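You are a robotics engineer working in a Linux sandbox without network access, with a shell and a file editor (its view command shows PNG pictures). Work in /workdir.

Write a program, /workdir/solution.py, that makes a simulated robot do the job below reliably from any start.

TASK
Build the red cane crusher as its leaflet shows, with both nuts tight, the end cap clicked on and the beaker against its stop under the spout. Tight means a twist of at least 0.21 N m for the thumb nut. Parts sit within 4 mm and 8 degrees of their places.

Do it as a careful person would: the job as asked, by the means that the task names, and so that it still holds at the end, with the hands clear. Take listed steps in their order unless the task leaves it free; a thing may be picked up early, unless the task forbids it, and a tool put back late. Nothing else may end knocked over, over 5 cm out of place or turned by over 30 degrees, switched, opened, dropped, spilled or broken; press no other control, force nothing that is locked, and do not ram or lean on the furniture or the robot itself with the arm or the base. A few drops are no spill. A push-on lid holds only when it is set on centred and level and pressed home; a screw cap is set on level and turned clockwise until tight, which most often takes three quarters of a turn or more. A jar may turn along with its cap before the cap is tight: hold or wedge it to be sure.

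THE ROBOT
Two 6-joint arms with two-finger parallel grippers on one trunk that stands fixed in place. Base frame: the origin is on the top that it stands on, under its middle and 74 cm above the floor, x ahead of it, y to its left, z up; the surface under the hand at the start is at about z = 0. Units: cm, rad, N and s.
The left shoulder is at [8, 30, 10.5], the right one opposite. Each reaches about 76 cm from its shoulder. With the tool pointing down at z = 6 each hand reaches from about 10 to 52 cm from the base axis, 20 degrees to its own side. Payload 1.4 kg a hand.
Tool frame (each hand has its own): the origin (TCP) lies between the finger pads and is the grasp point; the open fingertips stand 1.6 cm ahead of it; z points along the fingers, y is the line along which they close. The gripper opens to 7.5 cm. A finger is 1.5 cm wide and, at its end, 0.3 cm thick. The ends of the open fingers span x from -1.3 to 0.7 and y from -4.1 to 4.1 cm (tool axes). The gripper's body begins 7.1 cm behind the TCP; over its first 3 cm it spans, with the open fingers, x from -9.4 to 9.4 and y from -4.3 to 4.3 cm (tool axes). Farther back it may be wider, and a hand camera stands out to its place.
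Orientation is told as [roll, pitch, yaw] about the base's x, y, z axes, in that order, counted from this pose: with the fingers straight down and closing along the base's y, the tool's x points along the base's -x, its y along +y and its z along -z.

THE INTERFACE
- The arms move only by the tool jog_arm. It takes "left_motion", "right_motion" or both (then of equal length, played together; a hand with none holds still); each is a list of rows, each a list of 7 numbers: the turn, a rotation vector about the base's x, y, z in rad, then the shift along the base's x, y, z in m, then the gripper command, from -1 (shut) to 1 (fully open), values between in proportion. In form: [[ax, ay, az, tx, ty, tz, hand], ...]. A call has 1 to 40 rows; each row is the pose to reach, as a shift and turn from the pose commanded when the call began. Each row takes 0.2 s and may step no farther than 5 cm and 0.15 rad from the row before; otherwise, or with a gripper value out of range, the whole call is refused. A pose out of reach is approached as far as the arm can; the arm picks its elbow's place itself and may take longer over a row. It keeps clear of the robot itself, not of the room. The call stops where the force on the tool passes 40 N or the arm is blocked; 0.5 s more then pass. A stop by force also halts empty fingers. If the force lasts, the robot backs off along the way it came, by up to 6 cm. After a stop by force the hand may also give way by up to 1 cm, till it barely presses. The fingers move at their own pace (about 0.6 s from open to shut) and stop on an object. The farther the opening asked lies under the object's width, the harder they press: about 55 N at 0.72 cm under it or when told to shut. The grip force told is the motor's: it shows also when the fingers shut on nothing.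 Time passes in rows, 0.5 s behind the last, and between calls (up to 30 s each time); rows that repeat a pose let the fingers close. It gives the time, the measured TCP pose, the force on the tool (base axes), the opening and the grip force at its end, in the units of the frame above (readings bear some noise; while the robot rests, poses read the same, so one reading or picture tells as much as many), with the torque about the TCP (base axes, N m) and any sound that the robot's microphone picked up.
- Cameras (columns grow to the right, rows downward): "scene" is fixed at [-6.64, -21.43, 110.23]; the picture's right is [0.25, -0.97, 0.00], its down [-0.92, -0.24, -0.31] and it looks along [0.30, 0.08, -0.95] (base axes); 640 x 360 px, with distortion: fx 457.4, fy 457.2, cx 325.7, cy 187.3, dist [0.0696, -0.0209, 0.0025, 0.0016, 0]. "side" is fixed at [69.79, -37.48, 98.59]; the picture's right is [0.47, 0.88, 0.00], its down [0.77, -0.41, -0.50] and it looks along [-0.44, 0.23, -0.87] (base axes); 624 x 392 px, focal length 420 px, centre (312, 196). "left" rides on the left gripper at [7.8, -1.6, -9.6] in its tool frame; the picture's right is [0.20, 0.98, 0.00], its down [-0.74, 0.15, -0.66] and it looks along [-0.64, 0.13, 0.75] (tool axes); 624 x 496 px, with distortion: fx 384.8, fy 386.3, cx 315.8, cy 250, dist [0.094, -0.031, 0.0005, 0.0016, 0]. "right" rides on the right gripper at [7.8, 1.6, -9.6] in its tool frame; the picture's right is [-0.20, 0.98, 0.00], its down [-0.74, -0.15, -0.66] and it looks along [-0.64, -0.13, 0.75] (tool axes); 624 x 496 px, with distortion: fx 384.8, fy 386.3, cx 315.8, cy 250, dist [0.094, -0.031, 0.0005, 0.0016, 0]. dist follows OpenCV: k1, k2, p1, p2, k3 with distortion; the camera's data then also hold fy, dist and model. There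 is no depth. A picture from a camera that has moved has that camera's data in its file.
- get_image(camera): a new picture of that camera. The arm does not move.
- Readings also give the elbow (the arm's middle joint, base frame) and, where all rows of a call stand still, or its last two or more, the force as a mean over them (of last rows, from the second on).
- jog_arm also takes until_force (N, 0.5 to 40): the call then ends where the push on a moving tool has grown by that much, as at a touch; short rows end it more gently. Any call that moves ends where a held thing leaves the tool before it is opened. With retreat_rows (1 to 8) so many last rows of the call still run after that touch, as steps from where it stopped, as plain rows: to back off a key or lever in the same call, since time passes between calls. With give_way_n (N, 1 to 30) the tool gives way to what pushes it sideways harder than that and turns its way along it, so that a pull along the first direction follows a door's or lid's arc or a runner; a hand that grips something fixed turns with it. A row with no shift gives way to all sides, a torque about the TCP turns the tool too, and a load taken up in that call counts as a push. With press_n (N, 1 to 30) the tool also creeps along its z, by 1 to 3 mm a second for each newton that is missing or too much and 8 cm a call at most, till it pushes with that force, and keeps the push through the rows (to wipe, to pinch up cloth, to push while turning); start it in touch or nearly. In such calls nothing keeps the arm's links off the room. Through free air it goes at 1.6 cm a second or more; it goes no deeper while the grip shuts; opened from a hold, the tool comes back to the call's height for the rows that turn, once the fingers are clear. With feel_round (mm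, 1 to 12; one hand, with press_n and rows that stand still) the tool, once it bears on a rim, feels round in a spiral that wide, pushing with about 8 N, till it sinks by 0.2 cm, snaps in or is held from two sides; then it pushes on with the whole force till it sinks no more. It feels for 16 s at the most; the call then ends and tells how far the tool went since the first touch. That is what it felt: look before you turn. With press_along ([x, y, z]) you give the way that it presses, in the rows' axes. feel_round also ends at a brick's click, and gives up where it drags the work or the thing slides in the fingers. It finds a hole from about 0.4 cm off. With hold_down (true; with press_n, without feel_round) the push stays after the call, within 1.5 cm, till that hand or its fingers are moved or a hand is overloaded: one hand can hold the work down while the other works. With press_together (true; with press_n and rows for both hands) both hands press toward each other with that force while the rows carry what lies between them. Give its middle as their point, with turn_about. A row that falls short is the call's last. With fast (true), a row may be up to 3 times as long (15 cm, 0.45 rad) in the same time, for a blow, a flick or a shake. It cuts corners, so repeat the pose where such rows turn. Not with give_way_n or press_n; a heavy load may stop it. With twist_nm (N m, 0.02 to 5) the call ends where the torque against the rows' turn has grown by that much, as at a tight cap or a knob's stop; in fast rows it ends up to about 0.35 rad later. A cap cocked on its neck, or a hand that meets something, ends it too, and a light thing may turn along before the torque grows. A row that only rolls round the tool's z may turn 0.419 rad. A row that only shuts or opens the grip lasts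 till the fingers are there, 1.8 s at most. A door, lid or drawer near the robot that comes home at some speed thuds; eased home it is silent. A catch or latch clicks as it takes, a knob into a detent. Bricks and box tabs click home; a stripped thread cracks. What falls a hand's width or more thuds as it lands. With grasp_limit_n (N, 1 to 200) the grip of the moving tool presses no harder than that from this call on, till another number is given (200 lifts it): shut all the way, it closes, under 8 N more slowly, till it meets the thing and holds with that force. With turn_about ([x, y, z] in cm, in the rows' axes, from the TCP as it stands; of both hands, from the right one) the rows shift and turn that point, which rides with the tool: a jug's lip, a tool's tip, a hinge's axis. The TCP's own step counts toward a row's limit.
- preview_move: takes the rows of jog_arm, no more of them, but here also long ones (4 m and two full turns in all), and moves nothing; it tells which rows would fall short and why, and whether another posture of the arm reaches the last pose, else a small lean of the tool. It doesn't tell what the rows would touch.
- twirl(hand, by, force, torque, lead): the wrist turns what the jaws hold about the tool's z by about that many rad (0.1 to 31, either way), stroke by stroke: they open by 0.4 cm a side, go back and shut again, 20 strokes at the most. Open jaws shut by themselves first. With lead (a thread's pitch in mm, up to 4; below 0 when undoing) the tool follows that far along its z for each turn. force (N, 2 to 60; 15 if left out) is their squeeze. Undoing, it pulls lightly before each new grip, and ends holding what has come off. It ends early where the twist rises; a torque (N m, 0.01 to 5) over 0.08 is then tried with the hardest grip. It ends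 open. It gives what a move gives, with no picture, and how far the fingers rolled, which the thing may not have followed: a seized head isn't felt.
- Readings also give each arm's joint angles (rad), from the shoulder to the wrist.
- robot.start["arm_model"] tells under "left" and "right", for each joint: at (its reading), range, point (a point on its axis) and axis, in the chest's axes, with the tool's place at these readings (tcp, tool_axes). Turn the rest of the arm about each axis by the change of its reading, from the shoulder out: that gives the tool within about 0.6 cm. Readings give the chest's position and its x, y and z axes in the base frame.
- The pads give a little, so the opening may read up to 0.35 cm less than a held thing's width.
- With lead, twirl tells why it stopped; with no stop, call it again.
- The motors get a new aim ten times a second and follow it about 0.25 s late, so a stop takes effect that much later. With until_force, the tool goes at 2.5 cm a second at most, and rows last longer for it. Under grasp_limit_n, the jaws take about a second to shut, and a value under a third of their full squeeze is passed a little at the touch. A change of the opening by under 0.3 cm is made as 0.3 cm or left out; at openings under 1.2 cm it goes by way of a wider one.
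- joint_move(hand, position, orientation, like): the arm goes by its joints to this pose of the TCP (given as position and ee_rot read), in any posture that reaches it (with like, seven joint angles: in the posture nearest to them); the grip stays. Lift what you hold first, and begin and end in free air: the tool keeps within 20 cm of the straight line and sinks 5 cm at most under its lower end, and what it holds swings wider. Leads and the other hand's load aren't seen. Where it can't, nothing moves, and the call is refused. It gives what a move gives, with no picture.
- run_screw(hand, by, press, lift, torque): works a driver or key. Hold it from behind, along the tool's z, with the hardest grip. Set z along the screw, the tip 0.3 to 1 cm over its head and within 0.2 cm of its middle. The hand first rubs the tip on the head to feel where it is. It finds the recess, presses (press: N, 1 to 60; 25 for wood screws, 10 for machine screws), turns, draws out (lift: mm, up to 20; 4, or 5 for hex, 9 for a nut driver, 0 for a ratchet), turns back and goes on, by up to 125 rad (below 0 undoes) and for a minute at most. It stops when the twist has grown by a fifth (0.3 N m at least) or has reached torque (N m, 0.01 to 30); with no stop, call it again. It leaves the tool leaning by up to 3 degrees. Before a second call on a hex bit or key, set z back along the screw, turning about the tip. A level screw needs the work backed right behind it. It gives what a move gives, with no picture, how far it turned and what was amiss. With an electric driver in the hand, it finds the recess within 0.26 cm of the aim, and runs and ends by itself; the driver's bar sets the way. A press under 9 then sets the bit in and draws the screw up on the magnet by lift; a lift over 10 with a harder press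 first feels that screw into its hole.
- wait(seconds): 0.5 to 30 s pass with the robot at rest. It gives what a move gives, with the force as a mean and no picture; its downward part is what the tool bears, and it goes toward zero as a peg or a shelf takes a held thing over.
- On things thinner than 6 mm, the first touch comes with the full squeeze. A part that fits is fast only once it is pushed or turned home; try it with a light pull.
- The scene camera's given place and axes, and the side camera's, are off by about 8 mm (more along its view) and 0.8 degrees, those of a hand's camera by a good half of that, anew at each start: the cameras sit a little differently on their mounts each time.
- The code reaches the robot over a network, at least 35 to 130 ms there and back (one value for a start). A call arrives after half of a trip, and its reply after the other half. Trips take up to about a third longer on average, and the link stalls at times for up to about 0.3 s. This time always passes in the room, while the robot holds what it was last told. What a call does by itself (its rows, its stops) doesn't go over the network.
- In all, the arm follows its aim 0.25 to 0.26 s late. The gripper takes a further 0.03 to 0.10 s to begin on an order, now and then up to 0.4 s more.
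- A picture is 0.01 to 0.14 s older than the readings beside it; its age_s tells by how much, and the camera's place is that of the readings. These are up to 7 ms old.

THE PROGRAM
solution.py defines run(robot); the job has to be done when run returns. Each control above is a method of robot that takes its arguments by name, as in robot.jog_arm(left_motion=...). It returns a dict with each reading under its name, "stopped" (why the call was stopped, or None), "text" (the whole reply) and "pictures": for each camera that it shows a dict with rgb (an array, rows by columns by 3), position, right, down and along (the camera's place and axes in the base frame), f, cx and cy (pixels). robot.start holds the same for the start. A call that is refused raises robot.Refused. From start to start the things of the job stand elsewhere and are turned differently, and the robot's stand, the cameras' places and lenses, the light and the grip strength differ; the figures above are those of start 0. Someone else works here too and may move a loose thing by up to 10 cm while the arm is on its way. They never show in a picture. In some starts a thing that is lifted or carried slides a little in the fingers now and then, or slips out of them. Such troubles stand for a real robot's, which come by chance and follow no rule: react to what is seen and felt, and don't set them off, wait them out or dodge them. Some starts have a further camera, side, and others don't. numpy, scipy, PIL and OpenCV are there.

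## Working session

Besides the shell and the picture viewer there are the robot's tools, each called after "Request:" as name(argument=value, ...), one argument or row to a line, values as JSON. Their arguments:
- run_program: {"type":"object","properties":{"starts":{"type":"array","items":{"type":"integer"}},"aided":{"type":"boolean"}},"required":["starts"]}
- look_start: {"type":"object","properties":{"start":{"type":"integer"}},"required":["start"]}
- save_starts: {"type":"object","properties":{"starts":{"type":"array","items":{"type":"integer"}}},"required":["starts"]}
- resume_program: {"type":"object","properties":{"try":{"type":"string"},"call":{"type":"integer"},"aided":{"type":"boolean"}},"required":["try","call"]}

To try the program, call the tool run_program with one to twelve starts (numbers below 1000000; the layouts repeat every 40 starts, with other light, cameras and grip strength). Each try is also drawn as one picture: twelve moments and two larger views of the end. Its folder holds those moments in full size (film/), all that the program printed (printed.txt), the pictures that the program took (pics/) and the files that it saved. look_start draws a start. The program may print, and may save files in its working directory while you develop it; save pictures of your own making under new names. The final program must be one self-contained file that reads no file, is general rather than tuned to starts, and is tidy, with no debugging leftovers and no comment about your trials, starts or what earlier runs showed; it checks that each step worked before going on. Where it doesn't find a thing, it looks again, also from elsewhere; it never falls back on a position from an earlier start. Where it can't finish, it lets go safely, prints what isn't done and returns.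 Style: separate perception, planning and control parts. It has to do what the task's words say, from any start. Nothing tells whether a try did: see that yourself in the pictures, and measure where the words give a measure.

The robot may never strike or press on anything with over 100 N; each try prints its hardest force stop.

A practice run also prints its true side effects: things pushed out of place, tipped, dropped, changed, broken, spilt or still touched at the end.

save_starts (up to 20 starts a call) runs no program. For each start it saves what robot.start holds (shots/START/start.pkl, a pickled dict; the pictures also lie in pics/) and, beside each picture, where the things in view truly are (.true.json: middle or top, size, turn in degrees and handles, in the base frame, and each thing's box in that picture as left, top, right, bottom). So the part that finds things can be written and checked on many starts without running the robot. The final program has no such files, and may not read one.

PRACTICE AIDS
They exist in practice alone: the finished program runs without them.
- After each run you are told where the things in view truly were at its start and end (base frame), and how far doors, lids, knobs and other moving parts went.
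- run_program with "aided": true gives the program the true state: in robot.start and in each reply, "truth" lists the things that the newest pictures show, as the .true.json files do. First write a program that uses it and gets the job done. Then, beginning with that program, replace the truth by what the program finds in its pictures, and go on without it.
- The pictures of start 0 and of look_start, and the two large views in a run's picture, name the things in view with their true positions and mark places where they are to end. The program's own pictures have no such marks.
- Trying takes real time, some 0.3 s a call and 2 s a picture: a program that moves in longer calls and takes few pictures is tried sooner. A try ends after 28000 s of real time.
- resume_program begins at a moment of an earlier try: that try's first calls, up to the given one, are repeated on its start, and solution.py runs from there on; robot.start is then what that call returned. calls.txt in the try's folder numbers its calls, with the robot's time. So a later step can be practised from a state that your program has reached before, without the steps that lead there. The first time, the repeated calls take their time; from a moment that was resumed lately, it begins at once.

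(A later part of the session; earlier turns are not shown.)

```bash
cd /workdir; sed -i "s/for x in d\])$/for x in d])[:,[0,1,3,4,5,6]]/; s/^D=old.*//" tmp/t.py; python3 tmp/t.py
```

```text
005_start0 left J-Q [0.12 0.16 0.12 0.14 0.12 0.14]
   lag [0.02 0.08 0.06 0.15 0.25 0.25] mad [0.15 0.15 0.22 0.17 0.12 0.17] bias [-0.01  0.01 -0.03  0.02 -0.03 -0.07]
005_start0 right J-Q [0.16 0.15 0.1  0.11 0.12 0.2 ]
   lag [-0.02 -0.   -0.02  0.19  0.2   0.2 ] mad [0.33 0.15 0.33 0.22 0.24 0.26] bias [ 0.15  0.12 -0.07 -0.14  0.1   0.14]
005_start7 left J-Q [0.17 0.18 0.26 0.19 0.16 0.18]
   lag [ 0.04  0.05 -0.02  0.12  0.3   0.2 ] mad [0.13 0.12 0.25 0.24 0.16 0.13] bias [ 0.03  0.04 -0.05  0.15  0.02 -0.  ]
005_start7 right J-Q [0.17 0.09 0.13 0.13 0.14 0.14]
   lag [-0.13  0.02  0.02  0.22  0.32  0.25] mad [0.2  0.15 0.16 0.18 0.17 0.23] bias [ 0.11 -0.07 -0.   -0.02  0.14  0.11]
005_start22 left J-Q [0.23 0.09 0.12 0.14 0.25 0.26]
   lag [-0.03 -0.01 -0.02  0.2   0.16  0.22] mad [0.3  0.19 0.19 0.17 0.16 0.31] bias [ 0.12  0.08 -0.05  0.02  0.02  0.2 ]
005_start22 right J-Q [0.14 0.22 0.4  0.28 0.16 0.18]
   lag [0.01 0.14 0.08 0.22 0.18 0.37] mad [0.09 0.12 0.18 0.21 0.12 0.14] bias [-0.02  0.03  0.    0.05 -0.11 -0.06]
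008_start7 left J-Q [0.14 0.1  0.15 0.16 0.13 0.19]
   lag [0.05 0.11 0.17 0.24 0.28 0.25] mad [0.13 0.13 0.11 0.25 0.17 0.19] bias [-0.05  0.11 -0.06  0.09 -0.08 -0.1 ]
008_start7 right J-Q [0.09 0.17 0.13 0.13 0.14 0.13]
   lag [ 0.03 -0.    0.07  0.    0.19  0.15] mad [0.16 0.14 0.14 0.14 0.16 0.12] bias [ 0.08  0.    0.05  0.   -0.01  0.04]
```

```bash
cd /workdir; cat > tmp/t.py <<'E'
exec(open('/workdir/dev/lib.py').read())
for run in('005_start0','008_start7'):
  D=old(run)
  for h in HANDS:
    d=[x for x in D if x['cam']==h];Q=np.array([x['q'][h] for x in d]);J=np.array([x['last'][h+'_joint angles'] for x in d])[:,[0,1,3,4,5,6]]
    print(run,h,'J-Q',((J-Q)/DEG).mean(0),((J-Q)/DEG).std(0))
    d=[x for x in D if x['cam']!=h][3:];J=np.array([x['last'][h+'_joint angles'] for x in d]);P=np.array([x['last'][h+'_position']+x['last'][h+'_ee_rot'] for x in d]);print('  rest',J.std(0)/DEG,P.std(0)*[10,10,10,57,57,57])
E
python3 tmp/t.py
cat > tmp/r5.py <<'E'
def run(robot):
    b=B(robot);h='right';out=[]
    t=b.cmd[h];az=np.arctan2(*(t[:3,3]-shoulder(h))[1::-1])
    b.way(h,[b.q(h),joints_for(h,nudged(t,np.r_[-0.45*heading(az+np.pi/2),0,0,13]))])
    t=b.cmd[h];b.last=robot.joint_move(hand=h,position=t[:3,3].tolist(),orientation=Rotation.from_matrix(t[:3,:3]@TOOL_DOWN).as_euler('xyz').tolist())
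    q0=b.q(h)
    def go(Q,tag):
        C=tool_pose(h,np.array(Q));d=step_between(b.cmd[h],C)
        b.last=robot.jog_arm(**{h+'_motion':np.c_[d[:,:3],d[:,3:]/100,np.ones(len(d))].tolist()});b.cmd[h]=C[-1]
        out.append((tag,np.array(Q[-1]),b.last))
    s=np.array([1,1,-1,1,1,1.])
    for a in np.r_[np.arange(0,1.3,.1),np.arange(1.2,-1.3,-.1),np.arange(-1.2,.1,.1)]: go([q0+s*a*DEG],'ramp')
    rng=np.random.default_rng(0)
    for k in range(8):
        q=q0+rng.normal(0,3*DEG,6)*[1,.5,.5,.3,1,1];go([q],'jump');go([q],'stay');go([q]*5,'stay5')
        go([q+s*a*DEG*(-1)**i for i,a in enumerate(np.linspace(1.0,0,9))],'dither')
    for k in range(6):
        q=q0+rng.normal(0,3*DEG,6)*[1,.5,.5,.3,1,1];go(list(np.linspace(b.q(h),q,8)[1:]),'slow')
        go([q+s*a*DEG*(-1)**(i//2) for i,a in enumerate(np.repeat(np.linspace(.8,0,7),2))],'dither2')
    pickle.dump(out,open('fr.pkl','wb'))
E
(cat src/a_geom.py src/b_arm.py; sed -n '1,/^def world/p' tmp/r4.py | head -n -1; cat tmp/r5.py) > solution.py
```

```text
005_start0 left J-Q [-0.01  0.   -0.01  0.02  0.01 -0.01] [0.05 0.06 0.06 0.06 0.05 0.06]
  rest [0.   0.   0.   0.   0.04 0.   0.  ] [0.13 0.08 0.08 0.06 0.06 0.  ]
005_start0 right J-Q [ 0.01 -0.   -0.    0.01  0.01  0.02] [0.07 0.05 0.05 0.05 0.06 0.07]
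  rest [0.12 0.   0.   0.1  0.05 0.1  0.08] [0.31 0.25 0.38 0.03 0.1  0.06]
008_start7 left J-Q [-0.01 -0.   -0.02  0.02  0.   -0.  ] [0.05 0.05 0.06 0.06 0.05 0.08]
  rest [0.25 0.17 0.   0.29 0.26 0.19 0.13] [0.48 0.35 0.29 0.04 0.14 0.06]
008_start7 right J-Q [ 0.01  0.02 -0.    0.03  0.01 -0.01] [0.04 0.06 0.06 0.05 0.06 0.06]
  rest [0.   0.02 0.   0.   0.06 0.02 0.  ] [0.09 0.32 0.07 0.06 0.06 0.  ]
```

Request:
run_program(
  starts=[7],
  aided=true,
)

```text
start 7: the program crashed; ended at 52 s after 62 calls; force stops 0; side effects: none; picture: runs/009_start7/film.png
truly, at the start (base frame, cm): crusher base middle [27.0, -15.6, 9.3], turned 174.0 degrees; juice beaker middle [34.4, 0.1, 3.6], turned 130.0 degrees; brass bush middle [29.9, 24.7, 2.1], turned -65.0 degrees; brass bush middle [15.0, 13.1, 0.9], turned -99.0 degrees; brass bush middle [18.4, 24.6, 2.1], turned 127.0 degrees; brass bush middle [40.4, -1.4, 2.1], turned 179.0 degrees; brass bush middle [34.5, 19.9, 2.1], turned 137.0 degrees; brass bush middle [16.2, 2.8, 2.1], turned 10.0 degrees; long roll middle [36.5, 8.3, 8.4], turned 72.0 degrees; short roll middle [29.2, 10.4, 6.9], turned 17.0 degrees; short roll middle [44.4, 33.7, 2.2], turned 175.0 degrees; spacer sleeve middle [34.4, -51.0, 5.4], turned -92.0 degrees; spacer sleeve middle [34.2, -56.8, 5.4], turned -92.0 degrees; top plate middle [42.0, -46.1, 2.6], turned -92.0 degrees; gear middle [28.5, -33.5, 2.2], turned 179.0 degrees; gear middle [27.9, -48.8, 2.2], turned -174.0 degrees
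truly, at the end (base frame, cm): crusher base middle [27.0, -15.6, 9.3], turned 174.0 degrees; juice beaker middle [34.4, 0.1, 3.6], turned 130.0 degrees; brass bush middle [29.9, 24.7, 2.1], turned -65.0 degrees; brass bush middle [15.0, 13.1, 0.9], turned -99.0 degrees; brass bush middle [18.4, 24.6, 2.1], turned 127.0 degrees; brass bush middle [40.4, -1.4, 2.1], turned 179.0 degrees; brass bush middle [34.5, 19.9, 2.1], turned 137.0 degrees; brass bush middle [16.2, 2.8, 2.1], turned 10.0 degrees; long roll middle [36.5, 8.3, 8.4], turned 72.0 degrees; short roll middle [29.2, 10.4, 6.9], turned 17.0 degrees; short roll middle [44.4, 33.7, 2.2], turned 175.0 degrees; spacer sleeve middle [34.4, -51.0, 5.4], turned -92.0 degrees; spacer sleeve middle [34.2, -56.8, 5.4], turned -92.0 degrees; top plate middle [42.0, -46.1, 2.6], turned -92.0 degrees; gear middle [28.5, -33.5, 2.2], turned 179.0 degrees; gear middle [27.9, -48.8, 2.2], turned -174.0 degrees
Traceback (most recent call last):
  File "solution.py", line 363, in run
    q=q0+rng.normal(0,3*DEG,6)*[1,.5,.5,.3,1,1];go([q],'jump');go([q],'stay');go([q]*5,'stay5')
                                                ~~^^^^^^^^^^^^
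  File "solution.py", line 357, in go
    b.last=robot.jog_arm(**{h+'_motion':np.c_[d[:,:3],d[:,3:]/100,np.ones(len(d))].tolist()});b.cmd[h]=C[-1]
           ~~~~~~~~~~~~~^^^^^^^^^^^^^^^^^^^^^^^^^^^^^^^^^^^^^^^^^^^^^^^^^^^^^^^^^^^^^^^^^^^^^
Refused: row 1 steps farther than a row can; nothing moved
```

```bash
cd /workdir; sed -i 's/rng.normal(0,3\*DEG,6)/rng.uniform(-1.3*DEG,1.3*DEG,6)/' tmp/r5.py; (cat src/a_geom.py src/b_arm.py; sed -n '1,/^def world/p' tmp/r4.py | head -n -1; cat tmp/r5.py) > solution.py
```

```text
(no output)
```

Request:
run_program(
  starts=[7],
  aided=true,
)

```text
start 7: the program ran to its end; ended at 117 s after 97 calls; force stops 0; side effects: none; picture: runs/010_start7/film.png
truly, at the start (base frame, cm): crusher base middle [27.0, -15.6, 9.3], turned 174.0 degrees; juice beaker middle [34.4, 0.1, 3.6], turned 130.0 degrees; brass bush middle [29.9, 24.7, 2.1], turned -65.0 degrees; brass bush middle [15.0, 13.1, 0.9], turned -99.0 degrees; brass bush middle [18.4, 24.6, 2.1], turned 127.0 degrees; brass bush middle [40.4, -1.4, 2.1], turned 179.0 degrees; brass bush middle [34.5, 19.9, 2.1], turned 137.0 degrees; brass bush middle [16.2, 2.8, 2.1], turned 10.0 degrees; long roll middle [36.5, 8.3, 8.4], turned 72.0 degrees; short roll middle [29.2, 10.4, 6.9], turned 17.0 degrees; short roll middle [44.4, 33.7, 2.2], turned 175.0 degrees; spacer sleeve middle [34.4, -51.0, 5.4], turned -92.0 degrees; spacer sleeve middle [34.2, -56.8, 5.4], turned -92.0 degrees; top plate middle [42.0, -46.1, 2.6], turned -92.0 degrees; gear middle [28.5, -33.5, 2.2], turned 179.0 degrees; gear middle [27.9, -48.8, 2.2], turned -174.0 degrees
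truly, at the end (base frame, cm): crusher base middle [27.0, -15.6, 9.3], turned 174.0 degrees; juice beaker middle [34.4, 0.1, 3.6], turned 130.0 degrees; brass bush middle [29.9, 24.7, 2.1], turned -65.0 degrees; brass bush middle [15.0, 13.1, 0.9], turned -99.0 degrees; brass bush middle [18.4, 24.6, 2.1], turned 127.0 degrees; brass bush middle [40.4, -1.4, 2.1], turned 179.0 degrees; brass bush middle [34.5, 19.9, 2.1], turned 137.0 degrees; brass bush middle [16.2, 2.8, 2.1], turned 10.0 degrees; long roll middle [36.5, 8.3, 8.4], turned 72.0 degrees; short roll middle [29.2, 10.4, 6.9], turned 17.0 degrees; short roll middle [44.4, 33.7, 2.2], turned 175.0 degrees; spacer sleeve middle [34.4, -51.0, 5.4], turned -92.0 degrees; spacer sleeve middle [34.2, -56.8, 5.4], turned -92.0 degrees; top plate middle [42.0, -46.1, 2.6], turned -92.0 degrees; gear middle [28.5, -33.5, 2.2], turned 179.0 degrees; gear middle [27.9, -48.8, 2.2], turned -174.0 degrees
```

```bash
cd /workdir; cat > tmp/t.py <<'E'
exec(open('/workdir/dev/lib.py').read())
O=pickle.load(open('runs/010_start7/fr.pkl','rb'));h='right';q0=O[0][1]
for tag,c,L in O:
    q=joints_for(h,pose(L[h+'_position'],rpy(L[h+'_ee_rot'])));d=step_between(tool_pose(h,c),tool_pose(h,q))
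    print(tag,'%.1f'%((c-q0)[0]/DEG),(c-q)/DEG,(d[3:]*10).round(1))
E
python3 tmp/t.py | sed 's/  */ /g' | awk 'NR<=30 || NR>52'
```

```text
ramp 0.0 [ 0.31 0.01 -0.09 0.14 0.47 0.33] [ 0.1 -0.5 -0.5]
ramp 0.1 [ 0.1 0.02 -0.17 0.31 0.29 0.32] [ 0.8 -0.8 -0.5]
ramp 0.2 [ 0.2 0.17 -0.31 0.41 0.44 0.52] [ 0.6 -0.6 -0.6]
ramp 0.3 [ 0.3 0.27 -0.41 0.51 0.54 0.62] [ 0.4 -0.7 -0.6]
ramp 0.4 [ 0.08 0.31 -0.41 0.55 0.53 0.48] [ 1.3 -0.3 -0.4]
ramp 0.5 [-0.16 0.23 -0.36 0.48 0.19 0.22] [ 1.5 -0.1 -0.3]
ramp 0.6 [-0.11 0.42 -0.57 0.7 0.2 0.28] [ 1.3 -0.2 -0.4]
ramp 0.7 [ 0.09 -0.11 -0.08 0.29 0.39 0.36] [ 1.3 -1. -0.7]
ramp 0.8 [ 0.09 0.04 -0.21 0.42 0.53 0.33] [ 1.6 -0.7 -0.7]
ramp 0.9 [ 0.19 0.14 -0.31 0.52 0.63 0.43] [ 1.4 -0.7 -0.8]
ramp 1.0 [ 0.29 0.24 -0.41 0.62 0.73 0.53] [ 1.2 -0.8 -0.8]
ramp 1.1 [ 0.02 0.27 -0.46 0.61 0.37 0.17] [ 1.3 -0.4 -0.7]
ramp 1.2 [ 0.1 0.36 -0.55 0.71 0.46 0.25] [ 1.2 -0.4 -0.8]
ramp 1.2 [ 0.1 0.36 -0.55 0.71 0.46 0.25] [ 1.2 -0.4 -0.8]
ramp 1.1 [ 0. 0.26 -0.45 0.61 0.36 0.15] [ 1.4 -0.4 -0.7]
ramp 1.0 [-0.1 0.16 -0.35 0.51 0.26 0.05] [ 1.6 -0.3 -0.7]
ramp 0.9 [-0.2 0.06 -0.25 0.41 0.16 -0.05] [ 1.8 -0.2 -0.7]
ramp 0.8 [-0.3 -0.04 -0.15 0.31 0.06 -0.15] [ 2. -0.2 -0.6]
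ramp 0.7 [-0.01 0.04 -0.06 0.01 0.11 -0.01] [ 0.2 0.3 -0.2]
ramp 0.6 [-0.13 -0.08 0.06 -0.13 -0.09 -0.2 ] [ 0.2 0.4 -0.2]
ramp 0.5 [-0.2 -0.17 0.15 -0.23 -0.18 -0.28] [ 0.3 0.5 -0.1]
ramp 0.4 [-0.3 -0.26 0.22 -0.3 -0.28 -0.38] [ 0.5 0.5 -0.2]
ramp 0.3 [-0.16 -0.33 0.29 -0.39 -0.28 -0.26] [-0.1 0.2 -0.2]
ramp 0.2 [-0.03 0.17 -0.17 -0.05 -0.27 0.03] [-1.1 0.5 -0.1]
ramp 0.1 [-0.07 0.09 -0.09 -0.09 -0.26 -0.05] [-0.8 0.4 -0. ]
ramp 0.0 [ 0.17 -0.03 0.02 -0.17 -0.07 -0.02] [-1.2 0.1 -0.2]
ramp -0.1 [ 0.07 -0.13 0.12 -0.27 -0.17 -0.12] [-1. 0.2 -0.2]
ramp -0.2 [-0.03 -0.23 0.22 -0.37 -0.27 -0.22] [-0.8 0.2 -0.1]
ramp -0.3 [-0.13 -0.33 0.32 -0.47 -0.37 -0.32] [-0.6 0.3 -0.1]
ramp -0.4 [ 0.09 0.01 0.09 -0.19 -0.28 0.02] [-1.4 -0. 0.5]
stay 0.4 [ 0.2 -0.07 -0.15 0.06 0.39 0.57] [ 0.2 -0.4 -1.1]
stay5 0.4 [ 0.2 -0.07 -0.15 0.06 0.39 0.57] [ 0.2 -0.4 -1.1]
dither 0.4 [ 0.08 -0. -0.1 0.22 -0.12 0.04] [-0.3 -0.9 -0.1]
jump 0.3 [ 0.17 0.01 0.09 0.04 0.11 -0.07] [-0.3 -0.3 0.5]
stay 0.3 [ 0.13 0.06 0.03 0.08 0.01 -0.21] [-0.4 -0.2 0.5]
stay5 0.3 [ 0.14 0.04 0.08 0.07 0.01 -0.2 ] [-0.4 -0.3 0.6]
dither 0.3 [-0.05 0.12 -0.13 0.03 0.05 0.09] [ 0.1 0.5 -0.1]
jump 0.9 [-0.08 -0.01 -0.26 -0. 0.09 0.22] [ 0.3 0.4 -1.4]
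stay 0.9 [-0.07 -0.01 -0.23 -0.02 0.14 0.33] [ 0.4 0.4 -1.3]
stay5 0.9 [-0.07 -0.02 -0.2 -0.04 0.14 0.33] [ 0.4 0.4 -1.2]
dither 0.9 [ 0.06 -0.01 0.06 0.05 0.2 0.34] [ 0.4 -0.4 0.3]
jump -0.5 [-0.16 -0.06 -0.12 -0.05 -0.23 0.22] [-0. 0. -0.7]
stay -0.5 [-0.09 0.01 -0.12 0.03 -0.17 0.25] [-0.1 -0.2 -0.3]
stay5 -0.5 [-0.09 -0. -0.08 0.01 -0.17 0.25] [-0.1 -0.2 -0.2]
dither -0.5 [ 0.18 -0.15 0.18 -0.18 0.12 0.13] [-0.4 -0.3 0. ]
jump 0.3 [-0.03 -0.14 0.32 0.1 -0.08 -0.12] [ 0.7 -1.1 1.3]
stay 0.3 [-0.03 -0.13 0.29 0.12 -0.08 -0.12] [ 0.7 -1.1 1.2]
stay5 0.3 [ 0.02 -0.22 0.4 0.01 0. -0.08] [ 0.7 -1.1 1.2]
dither 0.3 [-0.15 0.09 -0.18 -0.02 -0.12 -0.3 ] [-0. 0.8 -0.6]
jump 0.5 [-0.27 -0.04 -0.36 -0. -0.46 -0.64] [-0.3 0.8 -1.8]
stay 0.5 [-0.32 -0.02 -0.31 -0. -0.59 -0.66] [-0.4 0.7 -1.4]
stay5 0.5 [-0.33 -0.05 -0.29 0.01 -0.59 -0.66] [-0.3 0.6 -1.4]
dither 0.5 [-0.02 0.09 -0.11 -0.04 -0.15 -0.04] [-0.6 0.4 -0.1]
jump -0.0 [-0.1 0.22 -0.02 -0.23 -0.03 -0.13] [-0.5 1.5 0.5]
stay -0.0 [-0.13 0.19 -0.02 -0.2 -0.04 -0.16] [-0.3 1.4 0.4]
stay5 -0.0 [-0.13 0.2 -0.06 -0.18 -0.04 -0.16] [-0.3 1.4 0.3]
dither -0.0 [-0.09 0.02 -0.12 -0.02 0.09 -0.03] [ 0.4 0.6 -0.6]
jump 0.2 [-0.14 0.16 -0.37 0.41 -0.26 0.3 ] [ 0.2 -0.7 -0.4]
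stay 0.2 [-0.14 0.16 -0.37 0.41 -0.26 0.3 ] [ 0.2 -0.7 -0.4]
stay5 0.2 [-0.14 0.15 -0.34 0.39 -0.26 0.3 ] [ 0.2 -0.7 -0.3]
dither 0.2 [-0.34 -0.04 0.04 -0.05 -0.31 -0.29] [0.6 0.4 0.1]
slow -1.1 [-0.03 0.26 -0.1 -0.11 0.53 -0.14] [ 0.8 1.9 -0.2]
dither2 -1.1 [-0.08 0.22 -0.28 0.23 0.06 -0.03] [ 0.4 0.4 -0.4]
slow -0.4 [-0.12 -0.24 0.2 -0.05 -0.62 -0.16] [-0.7 -1.1 0.4]
dither2 -0.4 [ 0.13 0.09 -0.05 0.06 0.02 0.02] [-0.6 -0.1 0.1]
slow -0.2 [ 0.19 -0.11 0.15 -0.12 0.22 0.25] [-0.2 -0.3 0.1]
dither2 -0.2 [-0.03 -0.06 -0.01 -0.01 -0.22 -0.01] [-0.4 -0.3 -0.1]
slow -0.8 [-0.06 0.07 0.07 -0.19 0.23 0.08] [0.4 1. 0.2]
dither2 -0.8 [-0.07 -0.04 -0.04 -0.09 0.02 -0.02] [ 0.2 0.4 -0.5]
slow -0.2 [ 0.15 0.1 -0.14 0.17 0.1 0.13] [-0.3 -0.3 -0.1]
dither2 -0.2 [-0.13 -0.12 0.06 -0.1 -0.07 0. ] [ 0.4 0.1 -0.2]
slow 1.2 [ 0.05 -0.17 0.3 -0.14 -0.13 -0.23] [-0.3 -0.5 0.7]
dither2 1.2 [ 0. -0.03 0.06 -0.1 0.11 0.13] [0.1 0.2 0. ]
```

```bash
cd /workdir
cat > src/e_calib.py <<'E'
# ======================================================================================================================
# Perception: calibrating the arms by the pictures of their cameras
# ======================================================================================================================

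BOARD_TOP = 1.2


class ArmModel:
    """How an arm's true pose follows from its readings: offsets of the joints, their sag, and the camera's mount."""
    EXPECTED = np.r_[np.zeros(6), np.array([0, 0.1, 0.1, 0.3, 1.0, 0.5]) * DEG, np.zeros(6)]
    SPREAD = np.r_[np.full(6, 2.5 * DEG), np.array([0.01, 0.1, 0.1, 0.3, 0.5, 0.5]) * DEG, [0.6 * DEG] * 3, [0.4] * 3]

    def __init__(self, hand):
        self.hand, self.values = hand, self.EXPECTED.copy()
        side = SIDE[hand]
        along = unit([-0.643, 0.1332 * side, 0.7543])
        right = unit(np.cross(Z, along)) * -1
        self.built = pose((7.83, -1.62 * side, -9.65), np.c_[right, np.cross(along, right), along])

    def true_joints(self, read):
        return read + self.values[:6] + self.values[6:12] * weight_torques(self.hand, read)

    def read_joints(self, true):
        guess = true - self.values[:6]
        return guess + true - self.true_joints(guess)

    def mount(self):
        return nudged(self.built, self.values[12:])

    def camera(self, read):
        """The camera's pose, and how it moves with each of the values."""
        true = self.true_joints(read)
        tool = tool_pose(self.hand, true)
        camera = tool @ self.mount()
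        rates = jacobian(self.hand, true, camera[:3, 3])
        return camera, np.c_[rates, rates * weight_torques(self.hand, read), np.kron(np.eye(2), tool[:3, :3])]


def find_features(picture):
    """Slopes and descriptors of the picture's keypoints that do not lie on the robot."""
    grey = cv2.cvtColor(picture.rgb, cv2.COLOR_RGB2GRAY)
    keys, marks = cv2.SIFT_create(1300, contrastThreshold=0.015).detectAndCompute(grey, picture.clear_of_robot())
    if len(keys) < 10:
        return np.zeros((0, 2)), np.zeros((0, 128), np.float32)
    return picture.slopes(np.array([key.pt for key in keys]) - 0.25), np.sqrt(marks / marks.sum(1, keepdims=True))


def find_tracks(pictures):
    """Sightings of points that three pictures or more share: picture numbers, point numbers and slopes."""
    features = [find_features(picture) for picture in pictures]
    first = np.cumsum([0] + [len(slopes) for slopes, _ in features])
    sights = [picture.frame.world()[:3, 2] for picture in pictures]
    links = [np.zeros((0, 2), int)]
    for a, b in itertools.combinations(range(len(pictures)), 2):
        if sights[a] @ sights[b] < 0.5 or min(len(features[a][0]), len(features[b][0])) < 15:
            continue
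        apart = 2 - 2 * features[a][1] @ features[b][1].T
        mine, theirs = np.arange(len(apart)), apart.argmin(1)
        least, mutual = apart[mine, theirs], apart.argmin(0)[theirs] == mine
        apart[mine, theirs] = 4
        pairs = np.c_[mine, theirs][mutual & (least < 0.6 * apart.min(1))]
        if len(pairs) >= 15:
            _, kept = cv2.findEssentialMat(features[a][0][pairs[:, 0]], features[b][0][pairs[:, 1]], np.eye(3),
                                           cv2.USAC_MAGSAC, 0.999, 0.002)
            if kept is not None and kept.sum() >= 15:
                links.append(pairs[kept[:, 0] > 0] + first[[a, b]])
    links = np.concatenate(links)
    _, track = connected_components(sparse.coo_matrix((np.ones(len(links)), links.T), (first[-1],) * 2), False)
    view = np.repeat(np.arange(len(pictures)), np.diff(first))
    views_of = np.bincount(np.unique(np.c_[track, view], axis=0)[:, 0])
    kept = ((np.bincount(track) == views_of) & (views_of >= 3))[track]
    return view[kept], np.unique(track[kept], return_inverse=True)[1], np.concatenate([f[0] for f in features])[kept]


def summed(index, values, count):
    """The sums of the values that share an index."""
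    pick = sparse.csr_matrix((np.ones(len(index)), (index, np.arange(len(index)))), (count, len(index)))
    return (pick @ values.reshape(len(index), -1)).reshape((count,) + values.shape[1:])


def table_levels(points):
    """For each point the level of the table or of a board if it lies on one, else NaN."""
    near = np.flatnonzero((np.abs(points[:, 2]) < 4) & (norm(points[:, :2]) < 75))
    slopes = lattice(*[np.arange(-0.05, 0.0501, 0.002)] * 2)
    heights = points[near, 2] - slopes @ (points[near, :2] - (25, 0)).T
    bins = np.clip(np.round(heights / 0.1).astype(int) + 40, 0, 79)
    counts = np.stack([np.bincount(row, minlength=92) for row in bins])
    counts = ndimage.uniform_filter1d(counts.astype(float), 2, axis=1)
    merit = np.sqrt(counts[:, :80]) + 0.8 * np.sqrt(counts[:, 12:])
    best, level = np.unravel_index(merit.argmax(), merit.shape)
    levels = np.full(len(points), np.nan)
    for top in (0.0, BOARD_TOP):
        levels[near[np.abs(heights[best] - (level - 40.5) * 0.1 - top) < 0.15]] = top
    return levels


class Calibration:
    """Fits the arms' models, each picture's small stray from them and the points seen, all to the sightings."""
    STRAY = np.r_[[0.12 * DEG] * 3, [0.05] * 3]

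    def __init__(self, models, pictures):
        self.models, self.pictures = models, pictures
        self.view, self.point, self.slopes = find_tracks(pictures)
        if len(self.view) < 600:
            raise Trouble("too few features to calibrate the arms by")
        self.count = self.point.max() + 1
        self.strays = np.zeros((len(pictures), 6))
        self.levels = np.full(self.count, np.nan)
        for k in range(40):
            if k in (0, 4, 8, 14):
                self._triangulate()
            if k in (22, 30):
                sure = np.flatnonzero(self.sure)
                self.levels[:] = np.nan
                self.levels[sure] = table_levels(self.points[sure])
            self._improve(max(0.5, 25 * 0.8 ** k) / 385)

    def cameras(self):
        modelled = [self.models[p.hand].camera(p.read) for p in self.pictures]
        return nudged(np.array([camera for camera, _ in modelled]), self.strays), [rates for _, rates in modelled]

    def _triangulate(self):
        cameras = self.cameras()[0][self.view]
        rays = unit((cameras[:, :3, :3] @ np.c_[self.slopes, np.ones(len(self.view))][..., None])[..., 0])
        across = np.eye(3) - 0.997 * rays[:, :, None] * rays[:, None]
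        aims = across @ (cameras[:, :3, 3] + 60 * rays)[..., None]
        self.points = np.linalg.solve(*(summed(self.point, a, self.count) for a in (across, aims)))[..., 0]

    def _improve(self, width):
        cameras, rates = self.cameras()
        views, axes = len(cameras), cameras[self.view, :3, :3]
        offsets = self.points[self.point] - cameras[self.view, :3, 3]
        local = (offsets[:, None] @ axes)[:, 0]
        depth = np.maximum(local[:, 2:], 3)
        miss = self.slopes - local[:, :2] / depth
        weight = ((local[:, 2] > 3) / (width ** 2 + dot(miss, miss)))[:, None, None]
        by_point = np.concatenate([np.broadcast_to(np.eye(2), (len(miss), 2, 2)), (miss - self.slopes)[..., None]], 2)
        by_point = by_point / depth[..., None] @ np.swapaxes(axes, 1, 2)
        by_camera = np.concatenate([by_point @ skew(offsets), -by_point], 2)
        point_t, camera_t = (weight * np.swapaxes(a, 1, 2) for a in (by_point, by_camera))

        firm = summed(self.point, point_t @ by_point, self.count)
        self.sure = (np.linalg.eigvalsh(firm)[:, 0] > 0.12 ** -2) & (np.bincount(self.point, norm(miss) < 0.003) >= 3)
        firm += np.eye(3) * (30 / (norm(self.points - (25, 0, 25)) + 20) ** 2)[:, None, None]
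        pull = summed(self.point, point_t @ miss[..., None], self.count)[..., 0]
        sink = np.nan_to_num(self.levels - self.points[:, 2])
        anchor = np.isfinite(self.levels) / (0.1 ** 2 + 0.3 * sink ** 2)
        firm[:, 2, 2] += anchor
        pull[:, 2] += anchor * sink

        loose = sparse.bsr_matrix((np.linalg.inv(firm), np.arange(self.count), np.arange(self.count + 1))).tocsr()
        ties = sparse.bsr_matrix((camera_t @ by_point, self.point, np.searchsorted(self.view, np.arange(views + 1))),
                                 (6 * views, 3 * self.count)).tocsr()
        matrix = (sparse.block_diag(summed(self.view, camera_t @ by_camera, views)) - ties @ loose @ ties.T).toarray()
        vector = summed(self.view, camera_t @ miss[..., None], views).ravel() - ties @ (loose @ pull.ravel())

        models, size = [self.models[hand] for hand in HANDS], len(ArmModel.EXPECTED)
        chain = np.c_[np.concatenate([np.kron(np.eye(2)[HANDS.index(p.hand)], rate)
                                      for p, rate in zip(self.pictures, rates)]), np.eye(6 * views)]
        strays = np.sqrt(self.STRAY ** 2 + 0.25 * self.strays ** 2)
        stiffness = np.r_[ArmModel.SPREAD, ArmModel.SPREAD, strays.ravel()] ** -2.0
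        back = np.concatenate([m.EXPECTED - m.values for m in models] + [-self.strays.ravel()])
        step = np.linalg.solve(chain.T @ matrix @ chain + np.diag(stiffness), chain.T @ vector + stiffness * back)
        for k, model in enumerate(models):
            model.values += step[k * size:(k + 1) * size]
        self.strays += step[2 * size:].reshape(-1, 6)
        self.points += (loose @ (pull.ravel() - ties.T @ (chain @ step))).reshape(-1, 3)
        self.support = np.bincount(self.view, norm(miss) < 0.003, views)


E
python3 - <<'E'
import re
s=open('/workdir/src/d_sight.py').read()
s=s.replace('''    def __init__(self, shot, frame, robot_balls):
        self.rgb, self.frame, self.robot_balls = shot["rgb"], frame, robot_balls
''','''    def __init__(self, shot, hand, read, frame, robot_balls):
        self.rgb, self.hand, self.read, self.frame, self.robot_balls = shot["rgb"], hand, read, frame, robot_balls
''')
s=s.replace('''    def tones(self):''','''    def clear_of_robot(self, pad=5):
        """A mask of the pixels that do not show the robot."""
        mask = np.full(self.rgb.shape[:2], 255, np.uint8)
        middles, radii = self.robot_balls
        pixels, depths = self.project(middles)
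        ranges = norm(middles - self.eye())
        for k in np.flatnonzero((depths > 0.55 * ranges) & (ranges > radii + 2.5)):
            size = self.focal[0] * radii[k] / depths[k] * (1 + ranges[k] / depths[k]) / 2
            cv2.circle(mask, pixels[k].astype(int), int(size + pad), 0, -1)
        return mask

    def tones(self):''')
open('/workdir/src/d_sight.py','w').write(s)
E
cat >> dev/lib.py <<'E'
def oldpic(d,M,cov=doubt(.12*DEG,.05)):
    h=d['cam'];B=[arm_balls(k,M[k].true_joints(d['q'][k]),hand_balls(k,d['last'][k+'_opening'])) for k in HANDS]
    return Picture(d['shot'],h,d['q'][h],Frame(M[h].camera(d['q'][h])[0],cov),tuple(np.concatenate(b) for b in zip(*B)))
def models(): return {h:ArmModel(h) for h in HANDS}
def showm(M):
    for h in HANDS: v=M[h].values;print('  ',h,'off',v[:6]/DEG,'sag',v[6:12]/DEG,'mount',v[12:15]/DEG,v[15:])
E
cat > tmp/t.py <<'E'
exec(open('/workdir/dev/lib.py').read())
print(ArmModel('left').built)
s=sys.argv[1]
D=old('005_start'+s)+(old('008_start'+s) if s!='22' else [])
M=models();t=time.time();P=[oldpic(d,M) for d in D];C=Calibration(M,P);print(time.time()-t,C.count,len(C.view),C.sure.sum(),(C.levels==0).sum(),(C.levels>1).sum());showm(M)
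print(C.support.astype(int));g=C.support>60
for sl in(slice(0,72),slice(72,None)):
  if g[sl].any(): print('stray',np.sqrt((C.strays[sl][g[sl]]**2).mean(0))*[57,57,57,10,10,10])
pickle.dump((M['left'].values,M['right'].values,C.cameras()[0],C.support,C.points[C.sure],C.view,C.point,C.slopes),open(f'tmp/K{s}.pkl','wb'))
E
python3 tmp/t.py 7 > tmp/o7 2>&1 & python3 tmp/t.py 0; wait; cat tmp/o7
```

```text
[[ 0.2  -0.74 -0.64  7.83]
 [ 0.98  0.15  0.13 -1.62]
 [-0.   -0.66  0.75 -9.65]
 [ 0.    0.    0.    1.  ]]
58.838632345199585 2964 16393 866 11 6
   left off [-2.1  -0.11  0.66 -0.3   0.39 -0.69] sag [ 0.    0.04  0.03 -0.02  0.86  0.5 ] mount [-0.58  0.01  0.26] [ 0.12 -0.47  0.08]
   right off [ 2.35 -0.71  0.17 -5.69 -0.29  2.05] sag [0.   0.09 0.07 0.41 0.68 0.5 ] mount [-0.03 -0.02 -0.06] [ 0.04  0.37 -0.76]
[138 243 201 152 247 139 261 132 185 314 102 136 297 172 235 165 216 232 210 108 240 193 212 206 198 247 285 260 268 331 186 168 177 141 229 152 309  64 236  29  61  18
 288  42 280 214  94  43 269 196 252  65 285 155 309  32 114  97 263  56 289  63 307  42 276  15 267  47 277  83 306  92   0   0   0   0   0   5  41   0   0   0   0   1
  14  89   4   8  23   4   0 106   0   0   0   0 147 123 154 181]
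stray [0.31 0.18 0.51 1.52 1.56 0.37]
stray [0.16 0.06 0.11 0.28 0.26 0.25]
[[ 0.2  -0.74 -0.64  7.83]
 [ 0.98  0.15  0.13 -1.62]
 [-0.   -0.66  0.75 -9.65]
 [ 0.    0.    0.    1.  ]]
67.79346537590027 3574 19649 893 25 14
   left off [-0.2   0.68  0.49  0.18  1.29 -0.24] sag [0.   0.04 0.07 0.46 1.15 0.5 ] mount [-0.36  0.58 -0.16] [0.27 0.33 0.4 ]
   right off [ 1.1   0.12  1.   -1.02  2.25 -1.04] sag [0.   0.14 0.   0.53 1.09 0.5 ] mount [-0.23 -0.02  0.06] [-0.18 -0.27  0.47]
[174 316 228  77 202 223 185 137 255 300 267 109 130 281 238 147 269 139 184 237 187 286 245 163 308 198 245 179  95 238 154 284 112 291 273  82 346 118 318  37 246  10
 307  98 315  33 201  53 225 101 289  73 260  47 282  59 282  28 258  26 225  87 283  20 319  80 304  93 340  90 174  28   5   0  87   7   5   0   0   0   5   0  79   0
   0  34   0  18   0   0  32   0   0   4   0   8 219  97 116  50  69 157  33  36 118  32 182  23   0   8   0   0   0   0   0   0   0   0   0   0  67 101  53 132 447 439
 465 436]
stray [0.12 0.13 0.12 0.62 0.55 0.34]
stray [0.06 0.08 0.11 0.62 0.37 0.39]
```

```bash
cd /workdir; cat > tmp/t2.py <<'E'
exec(open('/workdir/dev/lib.py').read())
for s in '07':
  D=old('005_start'+s)+(old('008_start'+s) if s!='22' else [])
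  a,b,cams,sup,pts,*_=pickle.load(open(f'tmp/K{s}.pkl','rb'));M=models();M['left'].values=a;M['right'].values=b
  prev={}
  for i,d in enumerate(D[:72]):
    h=d['cam'];c,r=M[h].camera(d['q'][h]);st=step_between(c,cams[i]);W=np.array([57/.1]*3+[10/.5]*3);dq=np.linalg.solve((r[:,:6].T*W**2)@r[:,:6]+np.eye(6)*(57/1.)**2,(r[:,:6].T*W**2)@st)
    if i<26 : print(s,i,h[0],int(sup[i]),st*[57,57,57,10,10,10],dq/DEG,np.sign(d['q'][h]-prev.get(h,0)).astype(int))
    prev[h]=d['q'][h]
E
python3 tmp/t2.py | sed 's/  */ /g'
```

```text
0 0 l 138 [ 0.12 0.02 0.12 0.06 0.33 -0.35] [-0.03 0.02 0.08 -0. 0.09 0.05] [ 1 -1 1 1 1 -1]
0 1 l 243 [-0.07 0.04 -0.11 0.02 -0.11 0.19] [ 0.05 0.07 -0.04 0.03 -0.08 -0.02] [-1 -1 1 1 -1 1]
0 2 l 201 [ 0.12 -0.02 0.01 -0.16 -0.15 0.22] [ 0.08 0.07 -0.08 0.09 0.12 0.05] [ 1 1 -1 -1 1 -1]
0 3 l 152 [-0.01 0.03 0.04 0.04 0.21 -0.03] [-0.06 0.01 0. 0.03 -0.02 -0.01] [-1 -1 1 -1 1 1]
0 4 l 247 [ 0.04 -0.1 -0. -0.27 0.12 -0.19] [ 0.05 -0.1 0.14 -0.08 0.11 0.02] [ 1 1 -1 1 -1 -1]
0 5 l 139 [-0.28 -0.04 0.14 0.05 0.46 0.11] [-0.33 0.16 -0.19 0.12 -0.32 -0.09] [-1 -1 1 1 1 -1]
0 6 l 261 [ 0.03 -0.1 -0.13 0.21 -0.19 -0.1 ] [ 0.09 0.02 -0. -0.05 0.06 -0.07] [ 1 1 -1 -1 -1 1]
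0 7 l 132 [-0.06 -0.11 0.01 0.21 0.07 0.19] [-0.02 0. 0.02 -0.09 -0.1 0.04] [-1 -1 1 1 1 1]
0 8 l 185 [ 0.03 0.01 0.02 0.43 -0.28 0.08] [ 0.01 0.1 -0.1 0.01 0.03 0.03] [ 1 1 -1 -1 -1 -1]
0 9 l 314 [ 0.12 -0.09 0.06 0.26 0.57 -0.07] [-0.09 -0.03 -0.03 0.06 0.12 -0.09] [ 1 1 -1 -1 1 1]
0 10 l 102 [ 0.1 -0.07 0.01 -0.07 0.45 -0.7 ] [-0. -0.15 0.39 -0.18 0.1 -0.03] [ 1 1 -1 1 -1 -1]
0 11 l 136 [-0.04 -0.08 -0.15 -0.03 -0.47 0.28] [ 0.16 -0.02 -0.04 -0.02 0.03 -0.01] [-1 -1 1 1 1 -1]
0 12 l 297 [ 0.17 -0.06 -0.01 0.3 -0.01 -0.18] [ 0. 0.03 0.1 -0.02 0.11 -0.08] [ 1 1 -1 -1 -1 1]
0 13 l 172 [ 0.02 0.03 -0.06 -0.19 -0.72 0.37] [ 0.18 0.03 -0.12 0.09 0.06 0.1 ] [-1 -1 1 -1 -1 1]
0 14 l 235 [ 0.01 -0.09 -0.09 -0.32 0.1 0.22] [ 0.06 -0.03 -0.07 0.06 0.04 -0.06] [ 1 1 -1 1 -1 -1]
0 15 l 165 [-0.03 0. -0.03 -0.1 -0.11 -0.26] [ 0.03 -0.05 0.08 -0.05 -0.03 0.01] [ 1 -1 1 1 1 -1]
0 16 l 216 [ 0.11 -0.07 0.05 0.47 0.16 -0.1 ] [-0.07 0.05 -0.01 0.01 0.11 -0.08] [ 1 -1 1 -1 -1 1]
0 17 l 232 [-0.18 -0.16 -0.08 -0.28 -0.17 0.49] [ 0.05 -0.05 0.01 -0.1 -0.2 0.02] [-1 1 1 -1 -1 1]
0 18 l 210 [ 0.1 0.01 -0.14 -0.18 -0.01 -0.26] [ 0.09 0.05 0. 0.05 0.04 -0.07] [ 1 -1 -1 -1 1 -1]
0 19 l 108 [-0.19 0.04 0. 0.15 0.07 -0.59] [-0.01 0. 0.22 -0.12 -0.15 0.04] [-1 -1 1 1 -1 1]
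0 20 l 240 [ 0.01 0.01 0.02 -0.27 -0.27 0.36] [ 0.07 0.01 -0.09 0.05 0.03 0.1 ] [ 1 1 -1 1 -1 -1]
0 21 l 193 [-0.27 -0.03 -0.15 -0.15 -0.08 -0.02] [-0.06 -0.05 -0.11 0.14 -0.33 -0.09] [-1 -1 1 -1 1 -1]
0 22 l 212 [-0.04 0.07 -0.02 0.1 -0.1 -0.12] [-0.02 0.05 -0.05 0.05 -0.08 -0.02] [ 1 1 -1 -1 -1 -1]
0 23 l 206 [-0.13 0.02 -0.19 -0.11 -0.27 -0.14] [ 0.03 -0.1 0.06 -0.02 -0.17 -0.09] [-1 1 -1 -1 1 -1]
0 24 l 198 [ 0.11 -0.29 0.1 0.04 0.67 -1.12] [-0.03 -0.26 0.43 -0.26 0.3 -0.03] [ 1 1 -1 1 -1 1]
0 25 l 247 [ 0.07 -0.01 0.15 -0.13 0.21 0.19] [-0.01 -0.06 -0.06 0.11 0.12 0.09] [-1 -1 1 -1 1 -1]
7 0 l 174 [ 0.1 -0. 0.02 -0.13 -0.34 0.35] [ 0.07 0.13 -0.22 0.16 0.08 0.05] [ 1 1 1 1 1 -1]
7 1 l 316 [ 0.07 0.11 -0.15 -0.57 0.01 0.13] [ 0.04 0.05 -0.11 0.21 -0.01 -0.12] [-1 -1 1 1 -1 1]
7 2 l 228 [-0.1 0.03 0.13 0.17 -0.21 0.03] [-0.05 0.06 -0.11 -0.04 -0.04 0.1 ] [ 1 1 -1 1 1 -1]
7 3 l 77 [ 0.01 0.07 0.07 -0.3 0.05 -0.43] [-0. -0.03 0.12 -0.02 0.01 0.07] [-1 -1 1 1 1 -1]
7 4 l 202 [-0. -0.02 0.02 0.24 0.04 0.02] [-0.04 0.02 -0.04 0.01 0. -0.03] [ 1 1 -1 -1 -1 1]
7 5 l 223 [ 0.05 0.04 -0.1 -0.17 -1.07 0.23] [ 0.16 0.2 -0.32 0.17 0.04 0.05] [-1 1 -1 -1 1 1]
7 6 l 185 [0.13 0.03 0.2 0.05 0.34 0.08] [ 0.01 0.07 -0.09 0.04 0.15 0.18] [ 1 -1 1 1 -1 -1]
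7 7 l 137 [-0.33 -0.03 -0.12 -0.63 2.1 -0.38] [-0.27 -0.59 0.23 0.03 -0.31 -0.26] [ 1 -1 1 -1 1 1]
7 8 l 255 [-0.14 -0.07 -0.14 -0.46 -0.05 0.33] [ 0.08 -0.03 -0.04 -0.07 -0.07 -0.03] [-1 1 -1 -1 -1 1]
7 9 l 300 [-0.15 0.09 0.1 0.47 0.45 -0.08] [-0.17 0.08 0.01 0.01 -0.17 -0.04] [-1 -1 1 1 -1 -1]
7 10 l 267 [-0.06 -0.04 -0.08 -0.16 -0.5 0.52] [ 0.05 0.14 -0.29 0.07 -0.01 -0.02] [ 1 1 -1 -1 1 1]
7 11 l 109 [ 0.11 0.07 0.14 -0.28 0.22 -0.25] [-0.06 -0.09 0.02 0.1 0.15 0.02] [-1 -1 1 1 -1 -1]
7 12 l 130 [-0.01 -0.05 -0.16 0.35 0.11 0.09] [-0.06 0.14 -0.19 0.1 -0.08 -0.22] [ 1 1 -1 -1 -1 1]
7 13 l 281 [-0.09 0.03 0.08 -0.34 0.99 -0.01] [-0.28 -0.22 0.14 0.05 -0.16 -0.14] [-1 -1 1 1 1 -1]
7 14 l 238 [-0.08 -0.02 0.06 0.45 -0.01 0.15] [-0.06 0.04 -0.09 -0.04 -0.05 0.02] [ 1 1 -1 -1 -1 -1]
7 15 l 147 [ 0.05 0.16 -0.16 -0.86 -0.45 0.13] [ 0.26 0.06 -0.1 0.22 0.03 0.09] [-1 -1 1 -1 1 1]
7 16 l 269 [-0.05 -0.15 -0.06 0.11 -0.32 1.06] [ 0.02 0.21 -0.57 0.22 0.07 -0.08] [ 1 1 -1 -1 -1 1]
7 17 l 139 [ 0.05 0.02 0.11 -0.25 0.14 -0.22] [-0.01 -0.1 0.07 0.04 0.09 0.06] [-1 -1 1 1 -1 -1]
7 18 l 184 [-0.04 -0.07 -0.05 0.19 -0.61 -0.07] [ 0.05 0.12 -0.16 -0.04 0.03 -0.01] [ 1 1 -1 -1 -1 -1]
7 19 l 237 [-0. 0.09 0.01 -0.23 -0.05 -0.08] [ 0.02 -0.03 0.05 0.06 -0.01 0.03] [-1 -1 1 1 1 1]
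7 20 l 187 [ 0.02 0.04 -0.05 0.54 -0.75 -0.15] [-0.01 0.27 -0.33 0.1 -0.04 -0.04] [ 1 1 -1 -1 1 1]
7 21 l 286 [-0.03 0.05 0.02 -0.23 0.37 0.05] [-0.11 -0.05 0.02 0.08 -0.08 -0.06] [-1 -1 1 1 1 -1]
7 22 l 245 [-0.02 0.06 0.14 0.01 0.85 -0.39] [-0.19 -0.08 0.15 -0.02 -0.07 -0.02] [ 1 1 -1 -1 -1 -1]
7 23 l 163 [ 0.05 0.01 0.17 -0.1 0.32 0. ] [ 0.01 0.04 -0.04 0.07 0.09 0.15] [ 1 1 -1 1 1 -1]
7 24 l 308 [ 0.02 -0.05 -0.15 -0.42 -0.26 -0.03] [ 0.15 -0.06 0.09 -0.03 0.05 -0.03] [-1 1 -1 -1 -1 1]
7 25 l 198 [ 0.08 0.08 -0.12 -0.67 -0.27 0.06] [ 0.14 0.03 -0.1 0.17 0.03 0.01] [-1 -1 1 1 1 1]
```

```bash
cd /workdir; python3 mont.py 008_start7 3 1 49 50 51 53 54 55 2>&1 | tail -1; sed -i "s#runs/{sys.argv\[1\]}_\*#runs/{sys.argv[1]}*#" mont.py;  python3 mont.py 008_start7 3 1 49 50 51 53 54 56
```

```text
IndexError: list index out of range
```

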